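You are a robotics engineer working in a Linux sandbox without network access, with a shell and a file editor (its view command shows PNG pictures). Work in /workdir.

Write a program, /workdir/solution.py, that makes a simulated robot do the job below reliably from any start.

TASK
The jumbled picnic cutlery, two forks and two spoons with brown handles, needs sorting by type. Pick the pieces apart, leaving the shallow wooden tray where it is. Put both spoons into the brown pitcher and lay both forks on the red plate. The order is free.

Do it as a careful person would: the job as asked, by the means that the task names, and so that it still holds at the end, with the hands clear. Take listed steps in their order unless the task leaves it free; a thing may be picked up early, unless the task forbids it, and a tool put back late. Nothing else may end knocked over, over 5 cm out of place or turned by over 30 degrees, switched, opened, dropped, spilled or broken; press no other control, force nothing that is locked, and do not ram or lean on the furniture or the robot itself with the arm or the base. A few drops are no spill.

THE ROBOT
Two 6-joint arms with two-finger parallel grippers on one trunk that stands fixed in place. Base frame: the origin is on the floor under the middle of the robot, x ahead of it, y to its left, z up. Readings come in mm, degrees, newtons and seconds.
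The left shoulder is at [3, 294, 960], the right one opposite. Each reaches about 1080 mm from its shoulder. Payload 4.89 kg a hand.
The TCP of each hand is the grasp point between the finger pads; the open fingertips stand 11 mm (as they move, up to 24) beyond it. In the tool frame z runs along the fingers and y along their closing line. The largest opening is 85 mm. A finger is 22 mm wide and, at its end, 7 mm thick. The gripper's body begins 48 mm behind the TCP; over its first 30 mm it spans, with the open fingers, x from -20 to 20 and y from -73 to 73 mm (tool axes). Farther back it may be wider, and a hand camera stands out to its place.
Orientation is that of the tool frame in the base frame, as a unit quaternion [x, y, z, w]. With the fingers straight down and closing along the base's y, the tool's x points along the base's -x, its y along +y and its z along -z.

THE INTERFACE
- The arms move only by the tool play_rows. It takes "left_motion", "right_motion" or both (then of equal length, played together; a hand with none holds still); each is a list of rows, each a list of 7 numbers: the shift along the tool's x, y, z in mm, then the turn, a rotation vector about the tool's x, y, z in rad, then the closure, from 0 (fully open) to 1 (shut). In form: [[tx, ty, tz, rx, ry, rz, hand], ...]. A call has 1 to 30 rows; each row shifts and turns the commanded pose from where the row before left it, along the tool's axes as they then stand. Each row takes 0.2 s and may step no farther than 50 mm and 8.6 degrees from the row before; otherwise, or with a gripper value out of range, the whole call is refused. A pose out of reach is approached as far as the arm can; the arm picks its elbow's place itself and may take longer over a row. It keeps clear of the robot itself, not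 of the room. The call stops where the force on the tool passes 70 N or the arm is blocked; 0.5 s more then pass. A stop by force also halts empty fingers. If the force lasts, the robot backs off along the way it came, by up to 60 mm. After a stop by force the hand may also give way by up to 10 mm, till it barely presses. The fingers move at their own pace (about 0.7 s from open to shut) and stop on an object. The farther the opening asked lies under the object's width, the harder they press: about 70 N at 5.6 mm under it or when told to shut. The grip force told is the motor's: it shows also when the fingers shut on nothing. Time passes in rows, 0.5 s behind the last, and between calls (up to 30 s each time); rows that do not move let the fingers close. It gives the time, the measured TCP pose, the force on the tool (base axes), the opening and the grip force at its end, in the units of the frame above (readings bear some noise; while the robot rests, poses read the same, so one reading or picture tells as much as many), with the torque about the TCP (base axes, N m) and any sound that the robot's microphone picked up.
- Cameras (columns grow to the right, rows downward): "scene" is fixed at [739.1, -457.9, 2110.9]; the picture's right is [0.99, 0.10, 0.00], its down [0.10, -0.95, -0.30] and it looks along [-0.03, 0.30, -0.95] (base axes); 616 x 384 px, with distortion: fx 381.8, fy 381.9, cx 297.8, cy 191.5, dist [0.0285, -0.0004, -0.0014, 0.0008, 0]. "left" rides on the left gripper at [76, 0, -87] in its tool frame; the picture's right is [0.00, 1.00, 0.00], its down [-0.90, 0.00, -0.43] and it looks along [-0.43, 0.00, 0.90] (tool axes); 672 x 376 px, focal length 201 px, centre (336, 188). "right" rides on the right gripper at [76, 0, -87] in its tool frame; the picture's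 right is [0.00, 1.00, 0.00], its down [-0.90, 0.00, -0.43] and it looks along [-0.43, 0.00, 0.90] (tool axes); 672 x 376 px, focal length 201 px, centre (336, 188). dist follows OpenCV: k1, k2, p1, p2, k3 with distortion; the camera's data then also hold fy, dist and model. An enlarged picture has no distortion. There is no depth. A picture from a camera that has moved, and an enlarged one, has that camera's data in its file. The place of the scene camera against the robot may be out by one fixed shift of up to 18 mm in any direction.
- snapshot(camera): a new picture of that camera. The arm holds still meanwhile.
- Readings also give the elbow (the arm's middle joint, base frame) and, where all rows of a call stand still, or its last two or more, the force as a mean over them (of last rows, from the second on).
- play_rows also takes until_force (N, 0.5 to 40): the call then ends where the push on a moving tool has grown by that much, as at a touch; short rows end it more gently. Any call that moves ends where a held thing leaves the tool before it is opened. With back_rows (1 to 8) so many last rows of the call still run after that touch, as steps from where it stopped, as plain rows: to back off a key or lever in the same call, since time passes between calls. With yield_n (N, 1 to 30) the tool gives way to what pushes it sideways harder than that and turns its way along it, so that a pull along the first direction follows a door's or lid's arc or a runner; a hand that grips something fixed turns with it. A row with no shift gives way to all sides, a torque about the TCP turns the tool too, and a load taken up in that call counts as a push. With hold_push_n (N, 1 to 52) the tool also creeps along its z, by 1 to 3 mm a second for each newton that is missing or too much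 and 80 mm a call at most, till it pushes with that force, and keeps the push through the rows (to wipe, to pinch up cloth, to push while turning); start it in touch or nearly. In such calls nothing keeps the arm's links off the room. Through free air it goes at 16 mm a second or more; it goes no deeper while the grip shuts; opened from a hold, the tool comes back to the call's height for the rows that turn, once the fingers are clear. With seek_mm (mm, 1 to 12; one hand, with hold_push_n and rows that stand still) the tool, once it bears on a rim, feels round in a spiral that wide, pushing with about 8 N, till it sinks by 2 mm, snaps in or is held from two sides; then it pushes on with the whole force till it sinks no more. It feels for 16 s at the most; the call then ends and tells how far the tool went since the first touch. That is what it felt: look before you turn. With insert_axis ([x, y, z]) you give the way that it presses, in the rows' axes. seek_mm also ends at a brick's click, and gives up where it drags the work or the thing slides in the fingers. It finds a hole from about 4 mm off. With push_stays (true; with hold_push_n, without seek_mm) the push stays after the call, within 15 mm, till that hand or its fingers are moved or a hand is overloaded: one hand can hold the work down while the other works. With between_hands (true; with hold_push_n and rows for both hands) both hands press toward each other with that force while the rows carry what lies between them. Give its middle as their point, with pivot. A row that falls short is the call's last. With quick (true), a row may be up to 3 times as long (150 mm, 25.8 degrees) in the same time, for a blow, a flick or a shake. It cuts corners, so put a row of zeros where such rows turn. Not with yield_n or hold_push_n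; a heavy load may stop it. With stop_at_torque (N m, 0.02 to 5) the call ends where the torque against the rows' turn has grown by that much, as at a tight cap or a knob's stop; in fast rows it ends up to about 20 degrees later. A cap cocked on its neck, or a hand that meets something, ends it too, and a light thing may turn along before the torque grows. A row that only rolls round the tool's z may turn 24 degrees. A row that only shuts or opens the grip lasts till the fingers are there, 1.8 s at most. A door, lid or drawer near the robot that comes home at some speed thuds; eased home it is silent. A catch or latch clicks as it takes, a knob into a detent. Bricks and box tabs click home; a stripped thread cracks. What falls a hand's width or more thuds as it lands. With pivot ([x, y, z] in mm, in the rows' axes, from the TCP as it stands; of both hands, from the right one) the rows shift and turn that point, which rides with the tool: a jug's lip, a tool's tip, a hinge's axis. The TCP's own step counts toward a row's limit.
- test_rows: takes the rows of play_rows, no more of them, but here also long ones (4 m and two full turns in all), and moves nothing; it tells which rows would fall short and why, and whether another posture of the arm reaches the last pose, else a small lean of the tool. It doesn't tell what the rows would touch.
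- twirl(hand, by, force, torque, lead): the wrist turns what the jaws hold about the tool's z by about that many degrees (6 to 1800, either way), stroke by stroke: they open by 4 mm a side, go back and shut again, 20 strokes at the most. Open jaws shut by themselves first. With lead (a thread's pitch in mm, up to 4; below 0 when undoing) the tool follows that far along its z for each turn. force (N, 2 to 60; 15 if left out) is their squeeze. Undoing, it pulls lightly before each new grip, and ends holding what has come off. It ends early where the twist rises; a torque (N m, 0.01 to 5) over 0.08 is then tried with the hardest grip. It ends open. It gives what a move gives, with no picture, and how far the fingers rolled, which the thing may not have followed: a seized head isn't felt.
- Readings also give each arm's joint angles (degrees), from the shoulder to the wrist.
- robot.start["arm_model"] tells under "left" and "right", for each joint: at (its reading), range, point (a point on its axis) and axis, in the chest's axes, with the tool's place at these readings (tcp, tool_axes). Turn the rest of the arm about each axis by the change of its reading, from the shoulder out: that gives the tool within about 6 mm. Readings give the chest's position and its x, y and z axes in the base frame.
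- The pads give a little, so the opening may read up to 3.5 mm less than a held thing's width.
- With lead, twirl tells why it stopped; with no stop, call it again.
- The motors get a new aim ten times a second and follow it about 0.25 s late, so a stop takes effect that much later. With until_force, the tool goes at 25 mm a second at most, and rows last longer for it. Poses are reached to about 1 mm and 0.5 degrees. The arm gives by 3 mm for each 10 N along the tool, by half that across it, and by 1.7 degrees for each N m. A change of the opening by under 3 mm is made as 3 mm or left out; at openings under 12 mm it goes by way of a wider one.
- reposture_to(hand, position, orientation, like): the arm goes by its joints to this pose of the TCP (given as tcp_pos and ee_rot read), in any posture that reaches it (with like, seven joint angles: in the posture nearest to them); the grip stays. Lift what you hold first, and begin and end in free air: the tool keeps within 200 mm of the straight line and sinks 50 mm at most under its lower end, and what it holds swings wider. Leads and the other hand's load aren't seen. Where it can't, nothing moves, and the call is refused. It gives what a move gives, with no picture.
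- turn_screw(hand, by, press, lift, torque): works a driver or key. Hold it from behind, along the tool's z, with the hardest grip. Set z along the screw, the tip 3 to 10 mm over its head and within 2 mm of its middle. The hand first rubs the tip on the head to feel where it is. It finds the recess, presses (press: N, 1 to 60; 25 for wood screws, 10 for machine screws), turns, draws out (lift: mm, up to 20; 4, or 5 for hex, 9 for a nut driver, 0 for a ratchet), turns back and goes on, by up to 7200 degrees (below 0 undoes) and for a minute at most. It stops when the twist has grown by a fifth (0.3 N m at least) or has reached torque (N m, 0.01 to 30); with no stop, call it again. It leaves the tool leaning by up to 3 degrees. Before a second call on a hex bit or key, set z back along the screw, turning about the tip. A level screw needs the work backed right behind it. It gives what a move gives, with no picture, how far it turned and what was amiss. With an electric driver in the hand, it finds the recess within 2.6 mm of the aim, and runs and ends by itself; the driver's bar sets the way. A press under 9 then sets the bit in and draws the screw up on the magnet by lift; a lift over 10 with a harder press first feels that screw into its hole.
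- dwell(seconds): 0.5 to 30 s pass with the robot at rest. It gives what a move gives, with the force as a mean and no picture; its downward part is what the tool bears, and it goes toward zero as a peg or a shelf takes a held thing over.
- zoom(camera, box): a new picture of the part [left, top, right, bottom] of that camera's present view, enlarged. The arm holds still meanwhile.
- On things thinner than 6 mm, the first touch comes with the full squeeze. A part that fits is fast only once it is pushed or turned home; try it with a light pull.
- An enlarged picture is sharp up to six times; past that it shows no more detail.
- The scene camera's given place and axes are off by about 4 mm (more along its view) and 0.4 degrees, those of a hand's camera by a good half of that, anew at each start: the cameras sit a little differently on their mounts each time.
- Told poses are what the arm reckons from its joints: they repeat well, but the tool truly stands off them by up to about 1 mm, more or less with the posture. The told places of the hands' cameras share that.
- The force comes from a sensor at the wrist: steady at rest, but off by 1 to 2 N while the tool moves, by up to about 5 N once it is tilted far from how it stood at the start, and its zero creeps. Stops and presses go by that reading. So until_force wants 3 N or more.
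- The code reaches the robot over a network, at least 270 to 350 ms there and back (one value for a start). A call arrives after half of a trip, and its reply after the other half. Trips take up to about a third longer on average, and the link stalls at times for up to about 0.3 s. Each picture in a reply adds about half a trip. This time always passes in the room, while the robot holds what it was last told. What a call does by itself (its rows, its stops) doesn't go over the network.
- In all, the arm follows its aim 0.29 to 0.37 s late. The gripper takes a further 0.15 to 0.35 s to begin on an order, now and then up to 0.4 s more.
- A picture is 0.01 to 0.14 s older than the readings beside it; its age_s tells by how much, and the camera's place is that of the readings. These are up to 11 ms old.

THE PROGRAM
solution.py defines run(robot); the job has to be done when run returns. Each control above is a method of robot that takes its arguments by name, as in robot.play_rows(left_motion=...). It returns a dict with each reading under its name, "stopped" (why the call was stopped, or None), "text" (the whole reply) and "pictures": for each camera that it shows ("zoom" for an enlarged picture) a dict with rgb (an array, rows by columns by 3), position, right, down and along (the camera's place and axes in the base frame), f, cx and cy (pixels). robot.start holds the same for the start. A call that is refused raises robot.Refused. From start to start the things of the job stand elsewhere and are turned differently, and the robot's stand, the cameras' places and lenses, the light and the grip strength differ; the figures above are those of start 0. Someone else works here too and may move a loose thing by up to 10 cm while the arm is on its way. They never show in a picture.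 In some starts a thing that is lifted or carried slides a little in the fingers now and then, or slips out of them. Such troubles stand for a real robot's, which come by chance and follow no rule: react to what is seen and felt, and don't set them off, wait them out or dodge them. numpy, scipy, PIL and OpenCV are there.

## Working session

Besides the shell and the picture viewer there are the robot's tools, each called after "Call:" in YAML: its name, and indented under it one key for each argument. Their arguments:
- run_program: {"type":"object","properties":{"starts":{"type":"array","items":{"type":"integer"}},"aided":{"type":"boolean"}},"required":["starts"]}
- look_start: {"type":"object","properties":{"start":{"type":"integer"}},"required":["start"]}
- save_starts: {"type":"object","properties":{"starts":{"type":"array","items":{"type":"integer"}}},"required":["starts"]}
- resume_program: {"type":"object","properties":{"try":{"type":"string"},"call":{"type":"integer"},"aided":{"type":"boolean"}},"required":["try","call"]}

Start 0 reads:
time: 0.0
left_tcp_pos: [363.4, 135.9, 1300.7]
left_ee_rot: [0.0, 1.0, 0.0, 0.0]
left_force: [0.0, 0.0, 0.0]
left_torque: [0.0, 0.0, 0.0]
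left_width: 85.1
left_grip_force: 0.1
left_joint angles: [24.3, -8.6, 0.0, 74.1, 65.5, 90.0, 24.3]
left_elbow: [-0.8, 440.0, 1380.0]
right_tcp_pos: [471.8, -302.3, 1268.5]
right_ee_rot: [0.0, 1.0, 0.0, 0.001]
right_force: [0.0, 0.0, 0.0]
right_torque: [0.0, 0.0, 0.0]
right_width: 85.1
right_grip_force: 0.1
right_joint angles: [-2.3, -8.6, 0.0, 79.2, 70.7, 90.0, -2.3]
right_elbow: [-2.9, -410.0, 1380.2]
chest position: [0.0, -0.0, 960.1]
chest axes: [[1.0, 0.0, 0.0], [0.0, 1.0, 0.0], [0.0, 0.0, 1.0]]
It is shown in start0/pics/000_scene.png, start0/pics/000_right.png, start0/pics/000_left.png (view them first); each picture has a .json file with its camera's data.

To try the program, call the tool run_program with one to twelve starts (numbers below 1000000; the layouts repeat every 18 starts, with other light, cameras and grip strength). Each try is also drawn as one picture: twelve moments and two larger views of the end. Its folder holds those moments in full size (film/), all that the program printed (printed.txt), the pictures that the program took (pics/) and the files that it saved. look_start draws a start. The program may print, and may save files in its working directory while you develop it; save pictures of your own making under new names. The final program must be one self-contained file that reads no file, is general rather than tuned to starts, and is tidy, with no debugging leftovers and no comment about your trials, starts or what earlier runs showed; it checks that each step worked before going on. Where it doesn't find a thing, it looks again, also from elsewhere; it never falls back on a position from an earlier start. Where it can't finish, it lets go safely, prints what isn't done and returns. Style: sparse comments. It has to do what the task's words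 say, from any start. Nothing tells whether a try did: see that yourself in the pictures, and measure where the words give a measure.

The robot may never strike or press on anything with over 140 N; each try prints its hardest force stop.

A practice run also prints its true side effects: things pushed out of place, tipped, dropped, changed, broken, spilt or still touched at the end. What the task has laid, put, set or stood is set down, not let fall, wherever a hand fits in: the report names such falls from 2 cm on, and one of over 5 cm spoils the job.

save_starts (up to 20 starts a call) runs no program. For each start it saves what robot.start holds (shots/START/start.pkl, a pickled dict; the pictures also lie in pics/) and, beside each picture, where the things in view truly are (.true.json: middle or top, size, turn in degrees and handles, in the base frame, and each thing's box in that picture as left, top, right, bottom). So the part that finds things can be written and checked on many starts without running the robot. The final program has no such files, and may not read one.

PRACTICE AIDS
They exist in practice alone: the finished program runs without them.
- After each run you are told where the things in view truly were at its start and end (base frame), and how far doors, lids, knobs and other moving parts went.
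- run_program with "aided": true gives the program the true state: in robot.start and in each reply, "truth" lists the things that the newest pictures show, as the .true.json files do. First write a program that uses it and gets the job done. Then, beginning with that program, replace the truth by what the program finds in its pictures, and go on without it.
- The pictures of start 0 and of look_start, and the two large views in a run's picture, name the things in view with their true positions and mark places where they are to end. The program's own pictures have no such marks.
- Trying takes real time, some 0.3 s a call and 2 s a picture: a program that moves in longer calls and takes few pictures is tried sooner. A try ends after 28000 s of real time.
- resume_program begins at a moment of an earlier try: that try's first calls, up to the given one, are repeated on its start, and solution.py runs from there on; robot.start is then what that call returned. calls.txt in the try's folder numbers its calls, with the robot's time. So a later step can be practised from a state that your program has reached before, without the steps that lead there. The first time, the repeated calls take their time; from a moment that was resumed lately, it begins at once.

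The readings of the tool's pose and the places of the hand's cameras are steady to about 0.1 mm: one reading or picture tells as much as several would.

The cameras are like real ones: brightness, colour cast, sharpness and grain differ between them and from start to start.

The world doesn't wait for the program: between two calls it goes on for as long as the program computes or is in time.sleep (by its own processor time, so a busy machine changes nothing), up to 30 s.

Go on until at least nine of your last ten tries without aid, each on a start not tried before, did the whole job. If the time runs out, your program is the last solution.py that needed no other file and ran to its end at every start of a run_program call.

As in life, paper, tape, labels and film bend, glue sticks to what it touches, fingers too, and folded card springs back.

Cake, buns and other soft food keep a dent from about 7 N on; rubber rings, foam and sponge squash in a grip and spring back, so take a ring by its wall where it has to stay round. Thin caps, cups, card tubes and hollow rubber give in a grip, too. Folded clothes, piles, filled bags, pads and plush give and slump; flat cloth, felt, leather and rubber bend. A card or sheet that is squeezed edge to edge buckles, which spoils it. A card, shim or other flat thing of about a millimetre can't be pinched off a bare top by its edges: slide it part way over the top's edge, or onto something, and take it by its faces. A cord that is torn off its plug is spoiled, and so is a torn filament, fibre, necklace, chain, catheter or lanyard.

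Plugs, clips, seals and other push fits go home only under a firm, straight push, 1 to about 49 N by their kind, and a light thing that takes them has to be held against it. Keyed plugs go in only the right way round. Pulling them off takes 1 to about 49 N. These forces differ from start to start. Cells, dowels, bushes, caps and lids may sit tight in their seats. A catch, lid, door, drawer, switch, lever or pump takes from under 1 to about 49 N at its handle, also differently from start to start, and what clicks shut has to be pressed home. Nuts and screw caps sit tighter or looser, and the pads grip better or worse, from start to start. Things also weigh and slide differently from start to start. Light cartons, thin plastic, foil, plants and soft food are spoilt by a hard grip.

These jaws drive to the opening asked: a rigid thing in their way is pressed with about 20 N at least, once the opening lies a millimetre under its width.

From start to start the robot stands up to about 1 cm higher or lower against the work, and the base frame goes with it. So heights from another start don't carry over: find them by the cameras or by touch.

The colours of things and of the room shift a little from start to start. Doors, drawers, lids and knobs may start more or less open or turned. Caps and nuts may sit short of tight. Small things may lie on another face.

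```bash
cd /workdir; ls -laR . | head -50; cat start0/pics/*.json; nproc; python3 -c "import numpy, scipy, cv2, PIL; print(numpy.__version__, scipy.__version__, cv2.__version__, PIL.__version__)"; pip list 2>/dev/null
```

```text
.:
total 16
drwxr-xr-x  4 agent agent 4096 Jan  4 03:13 .
drwxr-xr-x 22 root  root  4096 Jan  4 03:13 ..
drwxr-xr-x  2 agent agent 4096 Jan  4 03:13 pics
drwxr-xr-x  3 agent agent 4096 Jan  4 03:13 start0

./pics:
total 8
drwxr-xr-x 2 agent agent 4096 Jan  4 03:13 .
drwxr-xr-x 4 agent agent 4096 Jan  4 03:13 ..

./start0:
total 12
drwxr-xr-x 3 agent agent 4096 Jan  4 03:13 .
drwxr-xr-x 4 agent agent 4096 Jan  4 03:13 ..
drwxr-xr-x 2 agent agent 4096 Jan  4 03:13 pics

./start0/pics:
total 968
drwxr-xr-x 2 agent agent   4096 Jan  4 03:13 .
drwxr-xr-x 3 agent agent   4096 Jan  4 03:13 ..
-rw-r--r-- 1 agent agent    191 Jan  1  1970 000_left.json
-rw-r--r-- 1 agent agent 351899 Jan  1  1970 000_left.png
-rw-r--r-- 1 agent agent    196 Jan  1  1970 000_right.json
-rw-r--r-- 1 agent agent 301900 Jan  1  1970 000_right.png
-rw-r--r-- 1 agent agent    274 Jan  1  1970 000_scene.json
-rw-r--r-- 1 agent agent 312941 Jan  1  1970 000_scene.png
{"position": [288.1, 135.8, 1387.5], "right": [0.0009, 1.0, -0.0018], "down": [0.9029, -0.0, 0.4297], "along": [0.4297, -0.002, -0.9029], "f": 200.8, "cx": 336.0, "cy": 188.0, "age_s": 0.033}{"position": [395.4, -302.0, 1355.1], "right": [-0.0002, 1.0, -0.0014], "down": [0.9025, 0.0007, 0.4308], "along": [0.4308, -0.0012, -0.9025], "f": 200.8, "cx": 336.0, "cy": 188.0, "age_s": 0.027}{"position": [739.1, -457.9, 2110.9], "right": [0.9947, 0.1029, 0.0], "down": [0.098, -0.9475, -0.3044], "along": [-0.0313, 0.3027, -0.9526], "f": 381.8, "cx": 297.8, "cy": 191.5, "fy": 381.9, "dist": [0.0285, -0.0004, -0.0014, 0.0008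, 0], "model": "radial", "age_s": 0.106}2
2.3.5 1.16.1 4.12.0 12.3.0
```

View /workdir/start0/pics/000_scene.png

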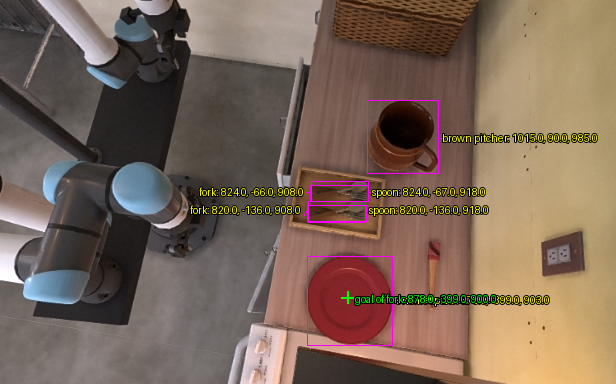

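View /workdir/start0/pics/000_right.png

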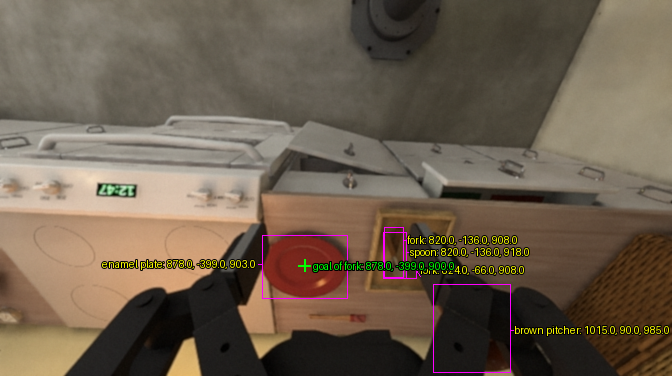

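View /workdir/start0/pics/000_left.png

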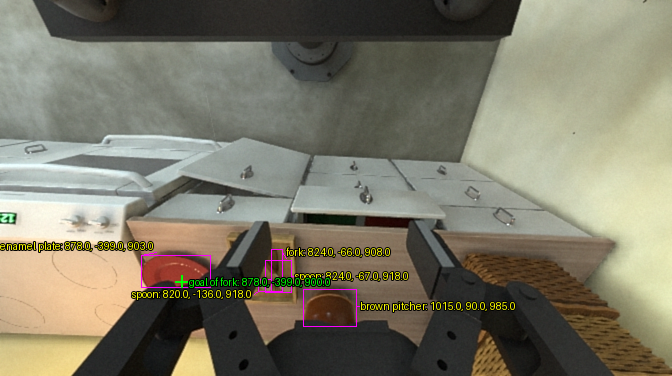

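Call:
save_starts:
  starts: [0,1,2,3,4,5,6,7,8,9,10,11,12,13,14,15,16,17]

```text
shots/0: start.pkl, pics/000_scene.true.json, pics/000_right.true.json, pics/000_left.true.json
shots/1: start.pkl, pics/000_scene.true.json, pics/000_right.true.json, pics/000_left.true.json
shots/2: start.pkl, pics/000_scene.true.json, pics/000_right.true.json, pics/000_left.true.json
shots/3: start.pkl, pics/000_scene.true.json, pics/000_right.true.json, pics/000_left.true.json
shots/4: start.pkl, pics/000_scene.true.json, pics/000_right.true.json, pics/000_left.true.json
shots/5: start.pkl, pics/000_scene.true.json, pics/000_right.true.json, pics/000_left.true.json
shots/6: start.pkl, pics/000_scene.true.json, pics/000_right.true.json, pics/000_left.true.json
shots/7: start.pkl, pics/000_scene.true.json, pics/000_right.true.json, pics/000_left.true.json
shots/8: start.pkl, pics/000_scene.true.json, pics/000_right.true.json, pics/000_left.true.json
shots/9: start.pkl, pics/000_scene.true.json, pics/000_right.true.json, pics/000_left.true.json
shots/10: start.pkl, pics/000_scene.true.json, pics/000_right.true.json, pics/000_left.true.json
shots/11: start.pkl, pics/000_scene.true.json, pics/000_right.true.json, pics/000_left.true.json
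shots/12: start.pkl, pics/000_scene.true.json, pics/000_right.true.json, pics/000_left.true.json
shots/13: start.pkl, pics/000_scene.true.json, pics/000_right.true.json, pics/000_left.true.json
shots/14: start.pkl, pics/000_scene.true.json, pics/000_right.true.json, pics/000_left.true.json
shots/15: start.pkl, pics/000_scene.true.json, pics/000_right.true.json, pics/000_left.true.json
shots/16: start.pkl, pics/000_scene.true.json, pics/000_right.true.json, pics/000_left.true.json
shots/17: start.pkl, pics/000_scene.true.json, pics/000_right.true.json, pics/000_left.true.json
```

```bash
cd /workdir; ls -R shots/0; cat shots/0/pics/000_scene.true.json; echo; python3 -c "
import pickle
s=pickle.load(open('shots/0/start.pkl','rb'))
for k,v in s.items():
    if k=='pictures':
        for c,p in v.items(): print(c,{a:(b if a!='rgb' else b.shape) for a,b in p.items()})
    else: print(k,':',v)
"
```

```text
shots/0:
pics
start.pkl

shots/0/pics:
000_left.json
000_left.png
000_left.true.json
000_right.json
000_right.png
000_right.true.json
000_scene.json
000_scene.png
000_scene.true.json
{"time_s": 0.0, "things": [{"name": "spoon", "centre": [824.0, -67.0, 918.0], "size": [190.0, 34.0, 11.0], "yaw": 21.0, "tilt": 4, "foot_top_z": [906.0, 930.0], "box": [311, 181, 368, 201]}, {"name": "brown pitcher", "centre": [1015.0, 90.0, 985.0], "size": [242.0, 178.0, 186.0], "yaw": -43.0, "tilt": 0, "foot_top_z": [892.0, 1078.0], "box": [367, 100, 438, 173]}, {"name": "spoon", "centre": [820.0, -136.0, 918.0], "size": [190.0, 34.0, 11.0], "yaw": 22.0, "tilt": 4, "foot_top_z": [906.0, 930.0], "box": [308, 201, 365, 222]}, {"name": "fork", "centre": [824.0, -66.0, 908.0], "size": [190.0, 24.0, 11.0], "yaw": -3.0, "tilt": 0, "foot_top_z": [902.0, 913.0], "box": [310, 185, 368, 201]}, {"name":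 "enamel plate", "centre": [878.0, -399.0, 903.0], "size": [256.0, 256.0, 22.0], "yaw": -166.0, "tilt": 0, "foot_top_z": [892.0, 914.0], "box": [307, 256, 392, 345]}, {"name": "fork", "centre": [820.0, -136.0, 908.0], "size": [190.0, 24.0, 11.0], "yaw": -3.0, "tilt": 0, "foot_top_z": [902.0, 913.0], "box": [307, 205, 366, 221]}]}
stopped : None
text : time: 0.0
left_tcp_pos: [363.4, 135.9, 1300.7]
left_ee_rot: [0.0, 1.0, 0.0, 0.0]
left_force: [0.0, 0.0, 0.0]
left_torque: [0.0, 0.0, 0.0]
left_width: 85.1
left_grip_force: 0.1
left_joint angles: [24.3, -8.6, 0.0, 74.1, 65.5, 90.0, 24.3]
left_elbow: [-0.8, 440.0, 1380.0]
right_tcp_pos: [471.8, -302.3, 1268.5]
right_ee_rot: [0.0, 1.0, 0.0, 0.001]
right_force: [0.0, 0.0, 0.0]
right_torque: [0.0, 0.0, 0.0]
right_width: 85.1
right_grip_force: 0.1
right_joint angles: [-2.3, -8.6, 0.0, 79.2, 70.7, 90.0, -2.3]
right_elbow: [-2.9, -410.0, 1380.2]
chest position: [0.0, -0.0, 960.1]
chest axes: [[1.0, 0.0, 0.0], [0.0, 1.0, 0.0], [0.0, 0.0, 1.0]]
time : 0.0
left_tcp_pos : [363.4, 135.9, 1300.7]
left_ee_rot : [0.0, 1.0, 0.0, 0.0]
left_force : [0.0, 0.0, 0.0]
left_torque : [0.0, 0.0, 0.0]
left_width : 85.1
left_grip_force : 0.1
left_joint angles : [24.3, -8.6, 0.0, 74.1, 65.5, 90.0, 24.3]
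left_elbow : [-0.8, 440.0, 1380.0]
right_tcp_pos : [471.8, -302.3, 1268.5]
right_ee_rot : [0.0, 1.0, 0.0, 0.001]
right_force : [0.0, 0.0, 0.0]
right_torque : [0.0, 0.0, 0.0]
right_width : 85.1
right_grip_force : 0.1
right_joint angles : [-2.3, -8.6, 0.0, 79.2, 70.7, 90.0, -2.3]
right_elbow : [-2.9, -410.0, 1380.2]
chest position : [0.0, -0.0, 960.1]
chest axes : [[1.0, 0.0, 0.0], [0.0, 1.0, 0.0], [0.0, 0.0, 1.0]]
scene {'position': array([ 739.1, -457.9, 2110.9]), 'right': array([0.9947, 0.1029, 0.    ]), 'down': array([ 0.098 , -0.9475, -0.3044]), 'along': array([-0.0313,  0.3027, -0.9526]), 'f': 381.8, 'cx': 297.8, 'cy': 191.5, 'fy': 381.9, 'dist': array([ 0.0285, -0.0004, -0.0014,  0.0008,  0.    ]), 'model': 'radial', 'age_s': 0.106, 'rgb': (384, 616, 3)}
right {'position': array([ 395.4, -302. , 1355.1]), 'right': array([-2.0e-04,  1.0e+00, -1.4e-03]), 'down': array([9.025e-01, 7.000e-04, 4.308e-01]), 'along': array([ 0.4308, -0.0012, -0.9025]), 'f': 200.8, 'cx': 336.0, 'cy': 188.0, 'age_s': 0.027, 'rgb': (376, 672, 3)}
left {'position': array([ 288.1,  135.8, 1387.5]), 'right': array([ 9.0e-04,  1.0e+00, -1.8e-03]), 'down': array([ 0.9029, -0.    ,  0.4297]), 'along': array([ 0.4297, -0.002 , -0.9029]), 'f': 200.8, 'cx': 336.0, 'cy': 188.0, 'age_s': 0.033, 'rgb': (376, 672, 3)}
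arm_model : {'left': {'at': [24.28, -8.57, 0.0, 74.09, 65.52, 89.97, 24.26], 'range': [[-170.0, 170.0], [-95.0, 112.0], [0.0, 0.0], [2.0, 164.0], [-66.0, 273.0], [-170.0, 170.0], [-175.0, 175.0]], 'point': [[60.0, 420.0, 0.0], [3.2, 294.2, 0.0], [3.2, 294.2, 0.0], [-0.6, 439.7, 420.3], [324.6, 293.0, 582.7], [272.3, 177.2, 582.7], [363.5, 136.0, 482.7]], 'axis': [[0.0, 0.0, -1.0], [0.4113, 0.9115, 0.0], [0.0, 0.0, 0.0], [0.4113, 0.9115, 0.0], [-0.4113, -0.9115, 0.0], [0.9115, -0.4113, 0.0001], [0.0001, 0.0005, 1.0]], 'slides': [False, False, False, False, False, False, False], 'tcp': [363.4, 135.9, 340.7], 'tool_axes': [[-1.0, 0.0004, 0.0001], [0.0004, 1.0, -0.0005], [-0.0001, -0.0005, -1.0]]}, 'right': {'at': [-2.29, -8.56, 0.0, 79.18, 70.68, 90.01, -2.34], 'range': [[-170.0, 170.0], [-95.0, 112.0], [0.0, 0.0], [2.0, 164.0], [-66.0, 273.0], [-170.0, 170.0], [-175.0, 175.0]], 'point': [[60.0, -420.0, 0.0], [65.5, -282.1, 0.0], [65.5, -282.1, 0.0], [-3.0, -410.5, 420.3], [366.5, -425.2, 550.3], [371.6, -298.3, 550.3], [471.6, -302.4, 450.4]], 'axis': [[0.0, 0.0, 1.0], [0.0399, 0.9992, 0.0], [0.0, 0.0, 0.0], [0.0399, 0.9992, 0.0], [-0.0399, -0.9992, 0.0], [-0.9992, 0.0399, -0.001], [0.001, -0.0003, -1.0]], 'slides': [False, False, False, False, False, False, False], 'tcp': [471.8, -302.4, 308.4], 'tool_axes': [[-1.0, -0.0009, -0.001], [-0.0009, 1.0, -0.0003], [0.001, -0.0003, -1.0]]}}
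```

```bash
cd /workdir; python3 -c "
import json,pickle
for i in range(18):
    s=pickle.load(open(f'shots/{i}/start.pkl','rb'))
    t=json.load(open(f'shots/{i}/pics/000_scene.true.json'))
    print(i,'cam',s['scene']['position'] if 'scene' in s else None, s['scene']['along'], s['scene']['f'],s['scene']['rgb'].shape,'L',s['left_tcp_pos'],'R',s['right_tcp_pos'],s['chest position'])
    for th in sorted(t['things'],key=lambda a:(a['name'],a['centre'][2])): print('    ',th['name'],th['centre'],th['size'],th['yaw'],th['tilt'],th['foot_top_z'], {k:v for k,v in th.items() if k not in ('name','centre','size','yaw','tilt','foot_top_z','box')})
"
python3 -c "
from PIL import Image
for k in range(3):
    W=Image.new('RGB',(616*2,384*3))
    for j in range(6):
        W.paste(Image.open(f'/workdir/shots/{k*6+j}/pics/000_scene.png'),((j%2)*616,(j//2)*384))
    W.save(f'/workdir/pics/m{k}.png')
"
```

```text
Traceback (most recent call last):
  File "<string>", line 6, in <module>
    print(i,'cam',s['scene']['position'] if 'scene' in s else None, s['scene']['along'], s['scene']['f'],s['scene']['rgb'].shape,'L',s['left_tcp_pos'],'R',s['right_tcp_pos'],s['chest position'])
                                                                    ~^^^^^^^^^
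KeyError: 'scene'
```

View /workdir/pics/m0.png

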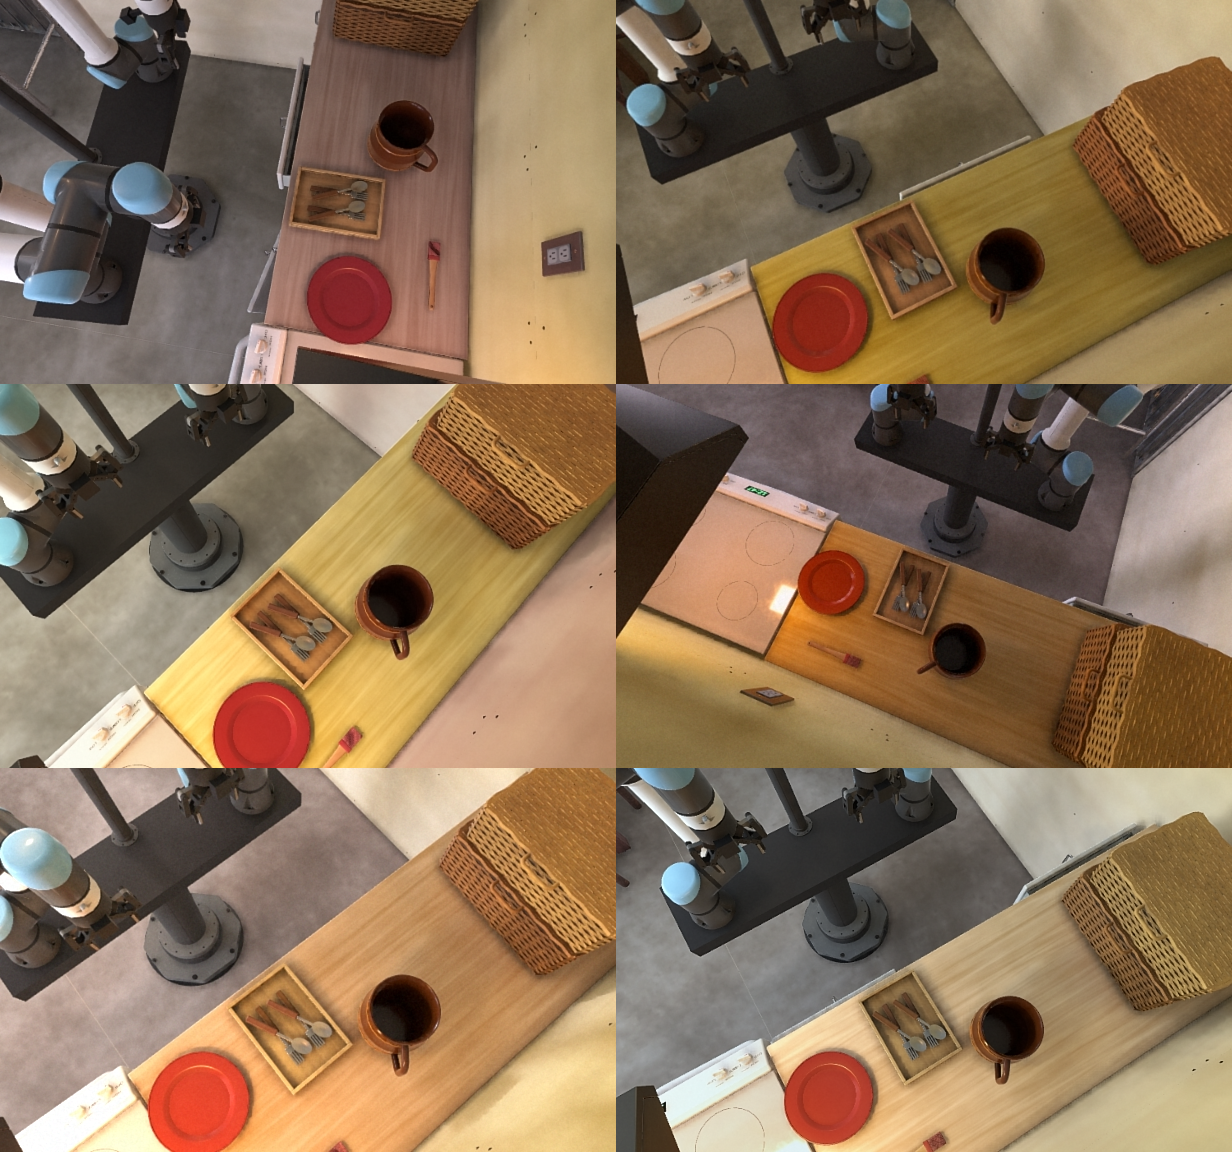

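View /workdir/pics/m1.png

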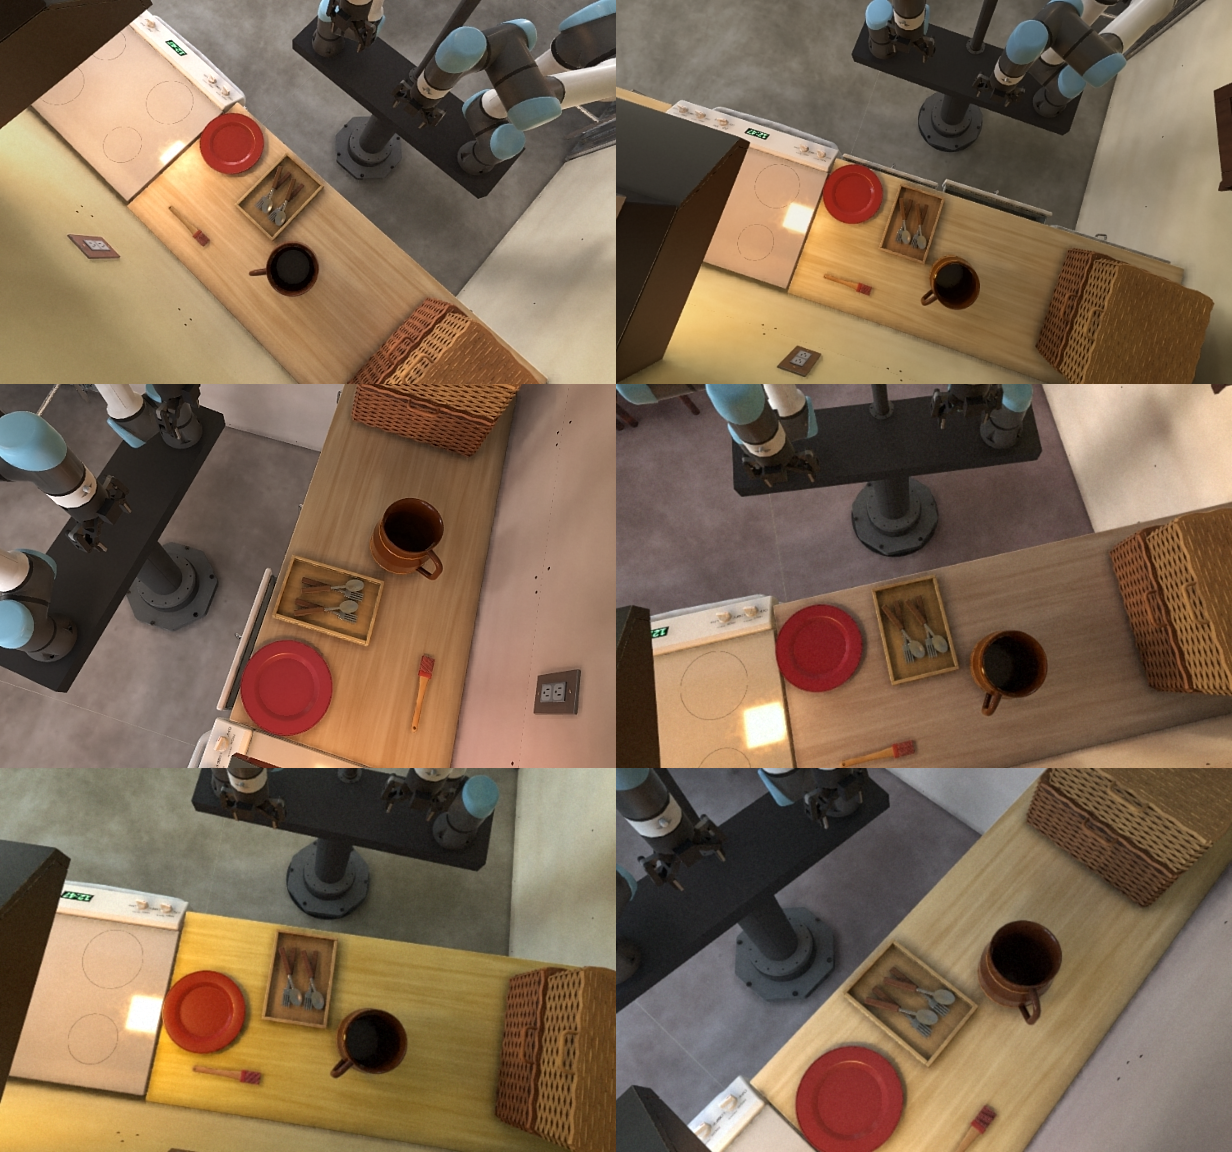

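View /workdir/pics/m2.png

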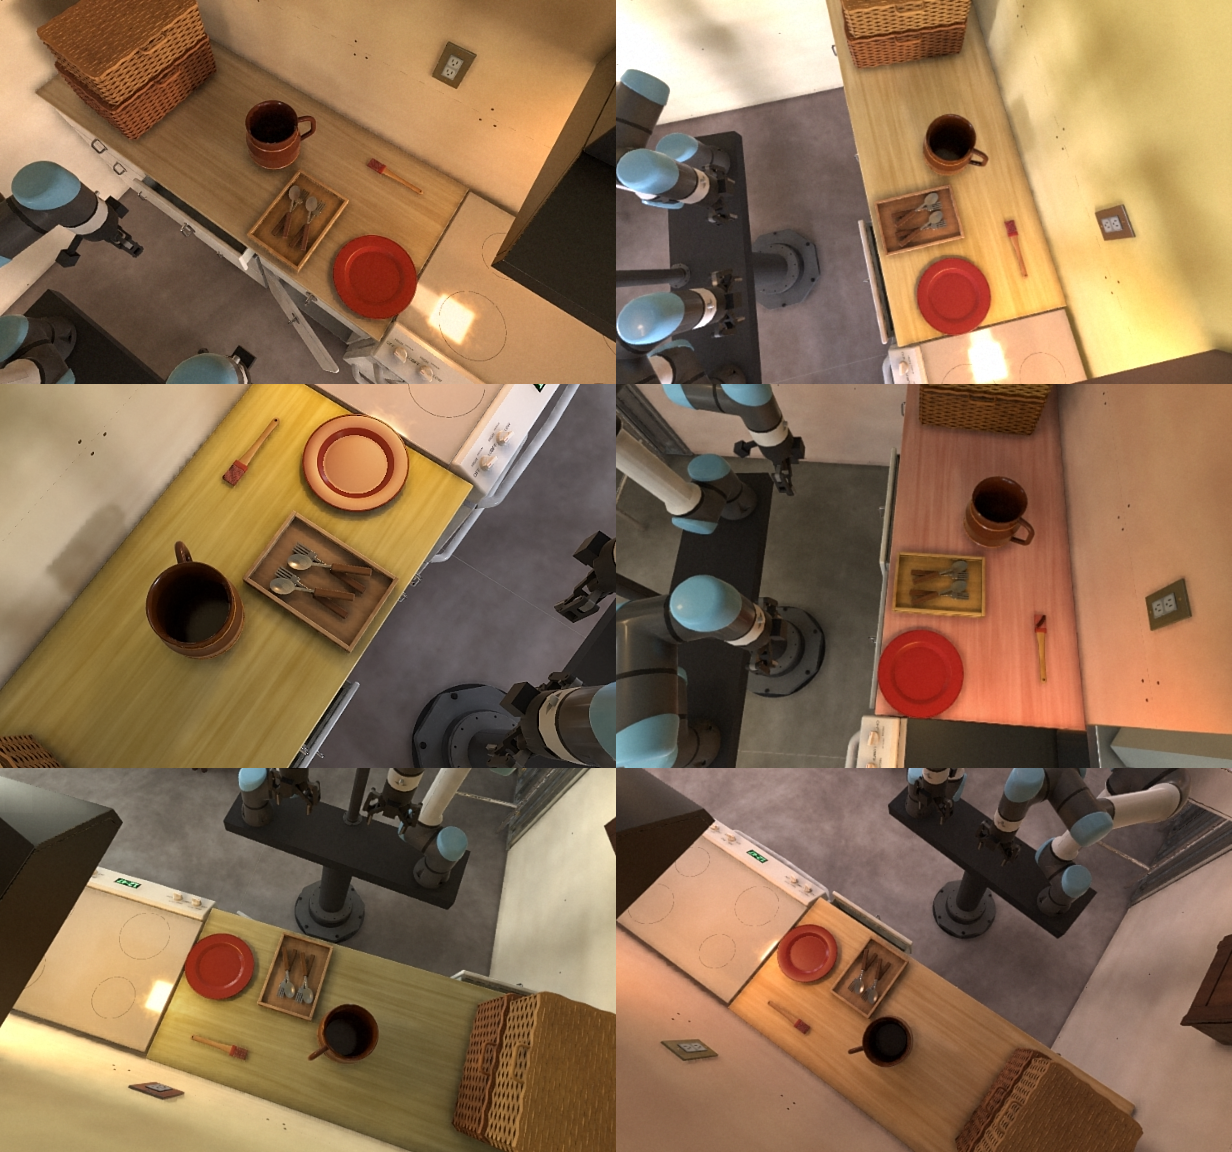

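```bash
cd /workdir; python3 -c "
import json,pickle
for i in range(18):
    s=pickle.load(open(f'shots/{i}/start.pkl','rb'))
    t=json.load(open(f'shots/{i}/pics/000_scene.true.json'))
    c=s['pictures']['scene']
    print(i,'cam',c['position'], c['f'],'L',s['left_tcp_pos'],'R',s['right_tcp_pos'],s['chest position'])
    for th in sorted(t['things'],key=lambda a:(a['name'],a['centre'][1])): print('    ',th['name'],[int(v) for v in th['centre']],th['size'] if i<2 else '',th['yaw'],th['tilt'],th['foot_top_z'])
"
```

```text
0 cam [ 739.1 -457.9 2110.9] 381.8 L [363.4, 135.9, 1300.7] R [471.8, -302.3, 1268.5] [0.0, -0.0, 960.1]
     brown pitcher [1015, 90, 985] [242.0, 178.0, 186.0] -43.0 0 [892.0, 1078.0]
     enamel plate [878, -399, 903] [256.0, 256.0, 22.0] -166.0 0 [892.0, 914.0]
     fork [820, -136, 908] [190.0, 24.0, 11.0] -3.0 0 [902.0, 913.0]
     fork [824, -66, 908] [190.0, 24.0, 11.0] -3.0 0 [902.0, 913.0]
     spoon [820, -136, 918] [190.0, 34.0, 11.0] 22.0 4 [906.0, 930.0]
     spoon [824, -67, 918] [190.0, 34.0, 11.0] 21.0 4 [906.0, 930.0]
1 cam [1092.   -34.6 2085.5] 409.1 L [361.0, 145.0, 1318.6] R [357.5, -150.8, 1275.6] [-0.0, 0.2, 960.0]
     brown pitcher [1011, 272, 992] [242.0, 178.0, 186.0] -41.0 0 [899.0, 1085.0]
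     enamel plate [879, -201, 910] [256.0, 256.0, 22.0] -179.0 0 [899.0, 921.0]
     fork [823, 39, 915] [190.0, 24.0, 11.0] -1.0 0 [909.0, 920.0]
     fork [825, 109, 915] [190.0, 24.0, 11.0] -1.0 0 [909.0, 920.0]
     spoon [824, 39, 925] [190.0, 34.0, 11.0] 24.0 4 [913.0, 937.0]
     spoon [825, 108, 925] [190.0, 34.0, 11.0] 23.0 4 [914.0, 937.0]
2 cam [ 877.9 -133.7 2087.7] 419.5 L [361.8, 141.1, 1264.9] R [355.0, -155.7, 1335.9] [0.2, -0.0, 959.8]
     brown pitcher [922, 188, 982]  -38.0 0 [889.0, 1075.0]
     enamel plate [894, -268, 900]  -176.0 0 [889.0, 911.0]
     fork [748, -55, 904]  2.0 0 [899.0, 910.0]
     fork [746, 15, 904]  2.0 0 [899.0, 910.0]
     spoon [749, -55, 915]  27.0 4 [903.0, 927.0]
     spoon [746, 14, 915]  27.0 4 [903.0, 927.0]
3 cam [1006.3  156.2 2069.3] 311.7 L [359.2, 146.7, 1267.9] R [358.3, -148.4, 1297.8] [0.1, 0.1, 960.1]
     brown pitcher [923, 241, 985]  -37.0 0 [892.0, 1078.0]
     enamel plate [850, -267, 903]  90.0 0 [891.0, 915.0]
     fork [754, -5, 907]  3.0 0 [902.0, 913.0]
     fork [750, 65, 907]  3.0 0 [902.0, 913.0]
     spoon [754, -5, 918]  28.0 4 [906.0, 930.0]
     spoon [750, 64, 918]  28.0 4 [906.0, 929.0]
4 cam [ 930.8 -102.3 2104.4] 446.9 L [359.6, 146.4, 1291.1] R [441.0, -174.4, 1259.9] [0.0, -0.0, 959.9]
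     brown pitcher [950, 199, 977]  -41.0 0 [884.0, 1070.0]
     enamel plate [766, -298, 895]  11.0 0 [884.0, 906.0]
     fork [762, -33, 899]  -1.0 0 [894.0, 905.0]
     fork [764, 37, 899]  -1.0 0 [894.0, 905.0]
     spoon [763, -34, 910]  24.0 4 [898.0, 922.0]
     spoon [764, 35, 910]  23.0 4 [898.0, 922.0]
5 cam [ 918.8 -108.6 2124.2] 392.9 L [366.2, 126.7, 1330.7] R [337.3, -191.8, 1351.9] [-0.0, -0.1, 959.9]
     brown pitcher [972, 152, 978]  -41.0 0 [885.0, 1071.0]
     enamel plate [840, -352, 897]  97.0 0 [885.0, 909.0]
     fork [786, -82, 900]  -1.0 0 [895.0, 906.0]
     fork [787, -12, 900]  -1.0 0 [895.0, 906.0]
     spoon [787, -82, 911]  24.0 4 [899.0, 923.0]
     spoon [788, -13, 911]  24.0 4 [899.0, 923.0]
6 cam [ 875.8  134.2 2091.3] 309.0 L [375.2, 98.7, 1269.8] R [350.9, -165.2, 1330.6] [-0.2, -0.1, 960.1]
     brown pitcher [943, 125, 987]  -41.0 0 [894.0, 1080.0]
     enamel plate [729, -361, 905]  155.0 0 [894.0, 916.0]
     fork [757, -108, 909]  -1.0 0 [904.0, 915.0]
     fork [758, -38, 909]  -1.0 0 [904.0, 915.0]
     spoon [758, -108, 920]  24.0 4 [908.0, 932.0]
     spoon [758, -38, 920]  23.0 4 [908.0, 932.0]
7 cam [ 823.2   37.3 2147.1] 291.0 L [369.5, 118.9, 1266.7] R [351.9, -163.3, 1320.1] [0.0, 0.0, 959.9]
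     brown pitcher [998, 226, 984]  -37.0 0 [891.0, 1077.0]
     enamel plate [798, -265, 902]  83.0 0 [891.0, 913.0]
     fork [827, -19, 906]  3.0 0 [901.0, 912.0]
     fork [823, 51, 906]  3.0 0 [901.0, 912.0]
     spoon [827, -19, 917]  28.0 4 [905.0, 929.0]
     spoon [824, 50, 917]  27.0 4 [905.0, 929.0]
8 cam [ 844.2 -326.9 2091.5] 410.5 L [352.3, 162.6, 1300.1] R [359.4, -146.0, 1322.3] [0.1, -0.1, 960.1]
     brown pitcher [968, 228, 985]  -34.0 0 [892.0, 1078.0]
     enamel plate [794, -271, 903]  -88.0 0 [892.0, 914.0]
     fork [812, -27, 907]  6.0 0 [902.0, 913.0]
     fork [805, 43, 907]  6.0 0 [902.0, 913.0]
     spoon [813, -27, 918]  31.0 4 [906.0, 930.0]
     spoon [805, 42, 918]  31.0 4 [906.0, 930.0]
9 cam [ 876.6   -4.7 2100.3] 396.2 L [348.7, 170.3, 1317.6] R [417.2, -225.1, 1280.2] [-0.3, 0.0, 960.2]
     brown pitcher [906, 225, 974]  -35.0 0 [881.0, 1067.0]
     enamel plate [760, -279, 892]  -11.0 0 [881.0, 903.0]
     fork [746, -27, 896]  5.0 0 [891.0, 902.0]
     fork [740, 43, 896]  5.0 0 [891.0, 902.0]
     spoon [747, -27, 907]  30.0 4 [895.0, 919.0]
     spoon [740, 42, 907]  30.0 4 [895.0, 919.0]
10 cam [ 902.7   30.3 2084.2] 375.9 L [349.8, 167.7, 1280.9] R [440.3, -177.1, 1260.1] [-0.1, -0.1, 960.0]
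     brown pitcher [899, 218, 977]  -35.0 0 [884.0, 1070.0]
     enamel plate [904, -266, 895]  -169.0 0 [884.0, 906.0]
     fork [737, -33, 899]  5.0 0 [894.0, 905.0]
     fork [731, 37, 899]  5.0 0 [894.0, 905.0]
     spoon [738, -33, 910]  30.0 4 [898.0, 922.0]
     spoon [731, 36, 910]  29.0 4 [898.0, 922.0]
11 cam [ 993.2 -130.9 2073.2] 470.8 L [428.5, 203.3, 1267.2] R [376.1, -94.5, 1303.0] [-0.1, 0.1, 960.0]
     brown pitcher [911, 315, 984]  -34.0 0 [891.0, 1077.0]
     enamel plate [831, -177, 902]  -155.0 0 [891.0, 913.0]
     fork [755, 60, 907]  6.0 0 [901.0, 912.0]
     fork [748, 129, 907]  6.0 0 [901.0, 912.0]
     spoon [756, 60, 917]  31.0 4 [905.0, 929.0]
     spoon [748, 128, 917]  31.0 4 [906.0, 929.0]
12 cam [ 426.3 -241.7 2068.5] 379.7 L [421.5, 217.8, 1263.1] R [351.0, -164.1, 1313.7] [0.0, -0.0, 959.8]
     brown pitcher [980, 198, 980]  -41.0 0 [887.0, 1073.0]
     enamel plate [772, -296, 898]  99.0 0 [887.0, 909.0]
     fork [793, -34, 902]  -1.0 0 [897.0, 908.0]
     fork [794, 36, 902]  -1.0 0 [897.0, 908.0]
     spoon [793, -35, 913]  24.0 4 [901.0, 925.0]
     spoon [795, 35, 913]  23.0 4 [901.0, 925.0]
13 cam [ 809.5 -116.3 2154.1] 340.5 L [366.9, 126.6, 1274.4] R [366.4, -126.3, 1274.4] [-0.1, -0.0, 960.0]
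     brown pitcher [1023, 240, 992]  -37.0 0 [899.0, 1085.0]
     enamel plate [921, -252, 910]  90.0 0 [899.0, 921.0]
     fork [852, -5, 914]  3.0 0 [909.0, 920.0]
     fork [849, 65, 914]  3.0 0 [909.0, 920.0]
     spoon [853, -5, 925]  28.0 4 [913.0, 937.0]
     spoon [849, 64, 925]  27.0 4 [913.0, 937.0]
14 cam [ 578.1  343.9 2051. ] 524.7 L [354.5, 157.8, 1315.8] R [378.1, -87.8, 1259.1] [0.2, 0.1, 960.0]
     brown pitcher [897, 299, 976]  -34.0 0 [883.0, 1069.0]
     enamel plate [859, -199, 894]  24.0 0 [883.0, 905.0]
     fork [739, 45, 898]  6.0 0 [893.0, 904.0]
     fork [732, 115, 898]  6.0 0 [893.0, 904.0]
     spoon [740, 45, 909]  31.0 4 [897.0, 921.0]
     spoon [733, 114, 909]  30.0 4 [897.0, 921.0]
15 cam [ 722.5 -366.  2050.3] 376.5 L [428.2, 204.6, 1257.9] R [427.3, -205.4, 1258.1] [-0.0, 0.1, 960.2]
     brown pitcher [1007, 225, 975]  -45.0 0 [881.0, 1068.0]
     enamel plate [739, -235, 892]  -161.0 0 [881.0, 903.0]
     fork [804, 6, 897]  -5.0 0 [891.0, 902.0]
     fork [811, 76, 897]  -5.0 0 [891.0, 902.0]
     spoon [805, 6, 908]  20.0 4 [896.0, 920.0]
     spoon [811, 75, 908]  19.0 4 [896.0, 919.0]
16 cam [1024.8  189.1 2056.4] 323.6 L [348.2, 171.1, 1302.3] R [376.1, -94.2, 1295.6] [0.2, 0.0, 960.0]
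     brown pitcher [907, 283, 978]  -35.0 0 [885.0, 1071.0]
     enamel plate [820, -211, 896]  70.0 0 [885.0, 907.0]
     fork [747, 32, 900]  5.0 0 [895.0, 906.0]
     fork [740, 101, 900]  5.0 0 [895.0, 906.0]
     spoon [747, 31, 911]  30.0 4 [899.0, 923.0]
     spoon [741, 100, 911]  30.0 4 [899.0, 923.0]
17 cam [ 944.5  311.  2100.8] 289.4 L [363.1, 135.9, 1265.4] R [371.9, -111.1, 1264.7] [0.2, 0.0, 960.1]
     brown pitcher [1064, 241, 982]  -34.0 0 [889.0, 1075.0]
     enamel plate [1002, -250, 900]  95.0 0 [889.0, 911.0]
     fork [908, -14, 904]  6.0 0 [899.0, 910.0]
     fork [900, 55, 904]  6.0 0 [899.0, 910.0]
     spoon [908, -14, 915]  31.0 4 [903.0, 927.0]
     spoon [900, 55, 915]  31.0 4 [903.0, 927.0]
```

```bash
mkdir -p /workdir/dev; cd /workdir; cat > dev/lib0.py <<'EOF'
import numpy as np, cv2, pickle
from scipy.spatial.transform import Rotation as Rot

def tool(heading, tilt, cam_far=True):
    h, t = np.radians([heading, tilt])
    d = np.array([np.cos(h), np.sin(h), 0.]); up = np.array([0, 0, 1.])
    z = d*np.sin(t) - up*np.cos(t)
    x = d*np.cos(t) + up*np.sin(t)
    if not cam_far: x = -x
    return np.column_stack([x, np.cross(z, x), z])

class Arm:
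    def __init__(s, robot, side):
        s.r, s.side, s.grip = robot, side, 0.
        s.take(robot.start)
    def take(s, rep):
        s.rep = rep
        s.p = np.array(rep[s.side+'_tcp_pos'], float)
        s.R = Rot.from_quat(rep[s.side+'_ee_rot']).as_matrix()
        return rep
    def rows(s, p, R, step=45., turn=8., p0=None, R0=None):
        p0 = s.p if p0 is None else p0; R0 = s.R if R0 is None else R0
        rv = Rot.from_matrix(R0.T @ R).as_rotvec()
        n = int(max(1, np.ceil(np.linalg.norm(p-p0)/step), np.ceil(np.degrees(np.linalg.norm(rv))/turn)))
        out = []; Rc = R0
        for i in range(n):
            out.append([*map(float, Rc.T @ (p-p0)/n), *map(float, rv/n), s.grip])
            Rc = Rc @ Rot.from_rotvec(rv/n).as_matrix()
        return out
    def go(s, p, R=None, step=45., turn=8., **kw):
        p = np.array(p, float); R = s.R if R is None else R
        rows = s.rows(p, R, step, turn)
        for i in range(0, len(rows), 30):
            rep = s.take(s.r.play_rows(**{s.side+'_motion': rows[i:i+30]}, **kw))
            if rep['stopped']: break
        print(s.side, 'go', np.round(p), 'err', np.round(s.p-p, 1), round(np.degrees(Rot.from_matrix(s.R.T@R).magnitude()), 2), rep['stopped'], rep[s.side+'_joint angles'], rep[s.side+'_force'], rep['time'])
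        return rep
    def hand(s, g, n=1):
        s.grip = g
        return s.take(s.r.play_rows(**{s.side+'_motion': [[0,0,0,0,0,0,g]]*n}))
    def reposture(s, p, R, like=None):
        kw = {} if like is None else {'like': like}
        rep = s.take(s.r.reposture_to(hand=s.side, position=list(map(float, p)), orientation=list(map(float, Rot.from_matrix(R).as_quat())), **kw))
        print(rep['text'])
        return rep

def project(c, P):
    d = np.atleast_2d(P) - c['position']
    q = np.stack([d@c['right'], d@c['down']], -1)/(d@c['along'])[:, None]
    if 'dist' in c:
        k1,k2,p1,p2,k3 = c['dist']; x, y = q.T; r2 = x*x+y*y; k = 1+k1*r2+k2*r2**2+k3*r2**3
        q = np.stack([x*k+2*p1*x*y+p2*(r2+2*x*x), y*k+p1*(r2+2*y*y)+2*p2*x*y], -1)
    return q*[c['f'], c.get('fy', c['f'])] + [c['cx'], c['cy']]
EOF
cat dev/lib0.py > solution.py; cat >> solution.py <<'EOF'

def run(robot):
    T = robot.start['truth']
    print(T if not isinstance(T, dict) else T.keys())
    things = T['things'] if isinstance(T, dict) else T
    sp = [t for t in things if t['name']=='spoon']
    pit = [t for t in things if 'pitcher' in t['name']][0]
    c = np.mean([t['centre'] for t in sp], 0)
    sc = robot.start['pictures']['scene']
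    for P, h in ((c, 55), (np.array(pit['centre']), 55)):
        u, v = project(sc, P)[0]
        z = robot.zoom(camera='scene', box=[int(u-h), int(v-h), int(u+h), int(v+h)])
        print(z['text']); print({k: (v if k!='rgb' else v.shape) for k, v in z['pictures']['zoom'].items()})
    L = Arm(robot, 'left')
    R = tool(-20, 30)
    p = c + [-60, 0, 180]
    print(robot.test_rows(left_motion=L.rows(p, R, 400, 60))['text'])
    L.reposture([600, 150, 1200], tool(-20, 30))
    rep = L.go(p, R); print(rep['text']); print(rep['pictures'].keys())
    z = robot.zoom(camera='left', box=[186, 20, 486, 240])
    print({k: (v if k!='rgb' else v.shape) for k, v in z['pictures']['zoom'].items()})
    L.go(c+[-80, 0, 80], tool(0, 40))
    robot.snapshot(camera='left')
    robot.snapshot(camera='scene')
    robot.snapshot(camera='right')
    L.go(c+[-80, 0, 300], tool(0, 40))
    L.go(np.array(pit['centre'])+[-20, 0, 200], tool(0, 30))
    robot.snapshot(camera='left')
    robot.snapshot(camera='scene')
EOF
```

```text
(no output)
```

Call:
run_program:
  starts: [0]
  aided: true

```text
start 0: the program ran to its end; ended at 13 s after 14 calls; force stops 0; side effects: none; picture: runs/002_start0/film.png
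truly, at the start (base frame, mm): spoon middle [824.0, -67.0, 918.0], turned 21.0 degrees; brown pitcher middle [1015.0, 90.0, 985.0], turned -43.0 degrees; spoon middle [820.0, -136.0, 918.0], turned 22.0 degrees; fork middle [824.0, -66.0, 908.0], turned -3.0 degrees; enamel plate middle [878.0, -399.0, 903.0], turned -166.0 degrees; fork middle [820.0, -136.0, 908.0], turned -3.0 degrees
truly, at the end (base frame, mm): spoon middle [824.0, -67.0, 918.0], turned 21.0 degrees; brown pitcher middle [1015.0, 90.0, 985.0], turned -43.0 degrees; spoon middle [820.0, -136.0, 918.0], turned 22.0 degrees; fork middle [824.0, -66.0, 908.0], turned -3.0 degrees; enamel plate middle [878.0, -399.0, 903.0], turned -166.0 degrees; fork middle [820.0, -136.0, 908.0], turned -3.0 degrees; fruit tray middle [822.0, -101.0, 907.0], turned -3.0 degrees
ld fall short: row 3 (row 3: joint 6 at its end (1 is at the shoulder); short by 36.0 mm and 12.0 degrees; another posture of the arm reaches the last pose)
time: 5.2
left_tcp_pos: [600.4, 149.9, 1199.8]
left_ee_rot: [0.952, -0.167, 0.254, 0.047]
left_force: [-1.7, 0.7, -2.2]
left_torque: [-0.13, -0.29, 0.06]
left_width: 85.1
left_grip_force: 0.0
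left_joint angles: [12.1, -1.7, 0.0, 95.4, 123.3, 85.9, 173.3]
left_elbow: [46.0, 416.1, 1384.9]
right_tcp_pos: [471.9, -302.4, 1268.5]
right_ee_rot: [0.0, 1.0, 0.0, 0.001]
right_force: [0.0, 0.0, 0.3]
right_torque: [0.02, 0.0, 0.0]
right_width: 85.1
right_grip_force: 0.0
right_joint angles: [-2.3, -8.6, 0.0, 79.2, 70.7, 90.0, -2.3]
right_elbow: [-2.9, -410.0, 1380.2]
chest position: [0.0, -0.0, 960.1]
chest axes: [[1.0, 0.0, 0.0], [0.0, 1.0, 0.0], [0.0, 0.0, 1.0]]
left go [ 762. -102. 1098.] err [-136.   214.    86.7] 0.63 None [15.6, 4.1, 0.0, 91.7, 125.8, 87.7, 175.6] [-1.6, 1.0, -2.5] 6.8
time: 6.8
left_tcp_pos: [626.0, 112.5, 1184.7]
left_ee_rot: [0.95, -0.173, 0.255, 0.044]
left_force: [-1.6, 1.0, -2.5]
left_torque: [-0.17, -0.28, 0.0]
left_width: 85.1
left_grip_force: 0.0
left_joint angles: [15.6, 4.1, 0.0, 91.7, 125.8, 87.7, 175.6]
left_elbow: [87.8, 405.1, 1384.0]
left hand out of reach, approached as far as the arm can: row 2 (row 2: joint 6 at its end (1 is at the shoulder); short by 31.0 mm and 1.0 degrees)
right_tcp_pos: [471.8, -302.6, 1268.5]
right_ee_rot: [0.0, 1.0, 0.0, 0.001]
right_force: [0.3, 0.2, 0.6]
right_torque: [-0.02, 0.03, 0.01]
right_width: 85.1
right_grip_force: 0.1
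right_joint angles: [-2.3, -8.6, 0.0, 79.2, 70.7, 90.0, -2.4]
right_elbow: [-2.9, -410.0, 1380.2]
left joints allow a turn about the tool's z of: [350.0, 0.0]
chest position: [0.0, -0.0, 960.1]
chest axes: [[1.0, -0.0001, 0.0001], [0.0001, 1.0, 0.0], [-0.0001, 0.0, 1.0]]
dict_keys([])
{'position': array([ 646.4,  104.7, 1297.6]), 'right': array([-0.3524, -0.9358, -0.0029]), 'down': array([-0.9329,  0.3515, -0.0794]), 'along': array([ 0.0754, -0.0253, -0.9968]), 'f': 343.1, 'cx': 336.0, 'cy': 287.1, 'age_s': 0.037, 'rgb': (376, 672, 3)}
left go [ 742. -102.  998.] err [-113.5  211.4  182.9] 23.25 None [15.7, 4.6, 0.0, 91.7, 126.3, 87.5, 175.2] [-1.2, 0.7, -2.4] 8.4
left go [ 742. -102. 1218.] err [-111.3  209.4  -36.9] 23.07 None [15.9, 4.9, 0.0, 91.5, 126.6, 87.7, 175.3] [-1.2, 1.1, -2.2] 11.1
left go [ 995.   90. 1185.] err [-333.4   18.8   -2.6] 20.29 None [15.2, 8.7, 0.0, 87.0, 125.8, 87.9, 175.4] [-1.0, 0.9, -2.4] 12.2
```

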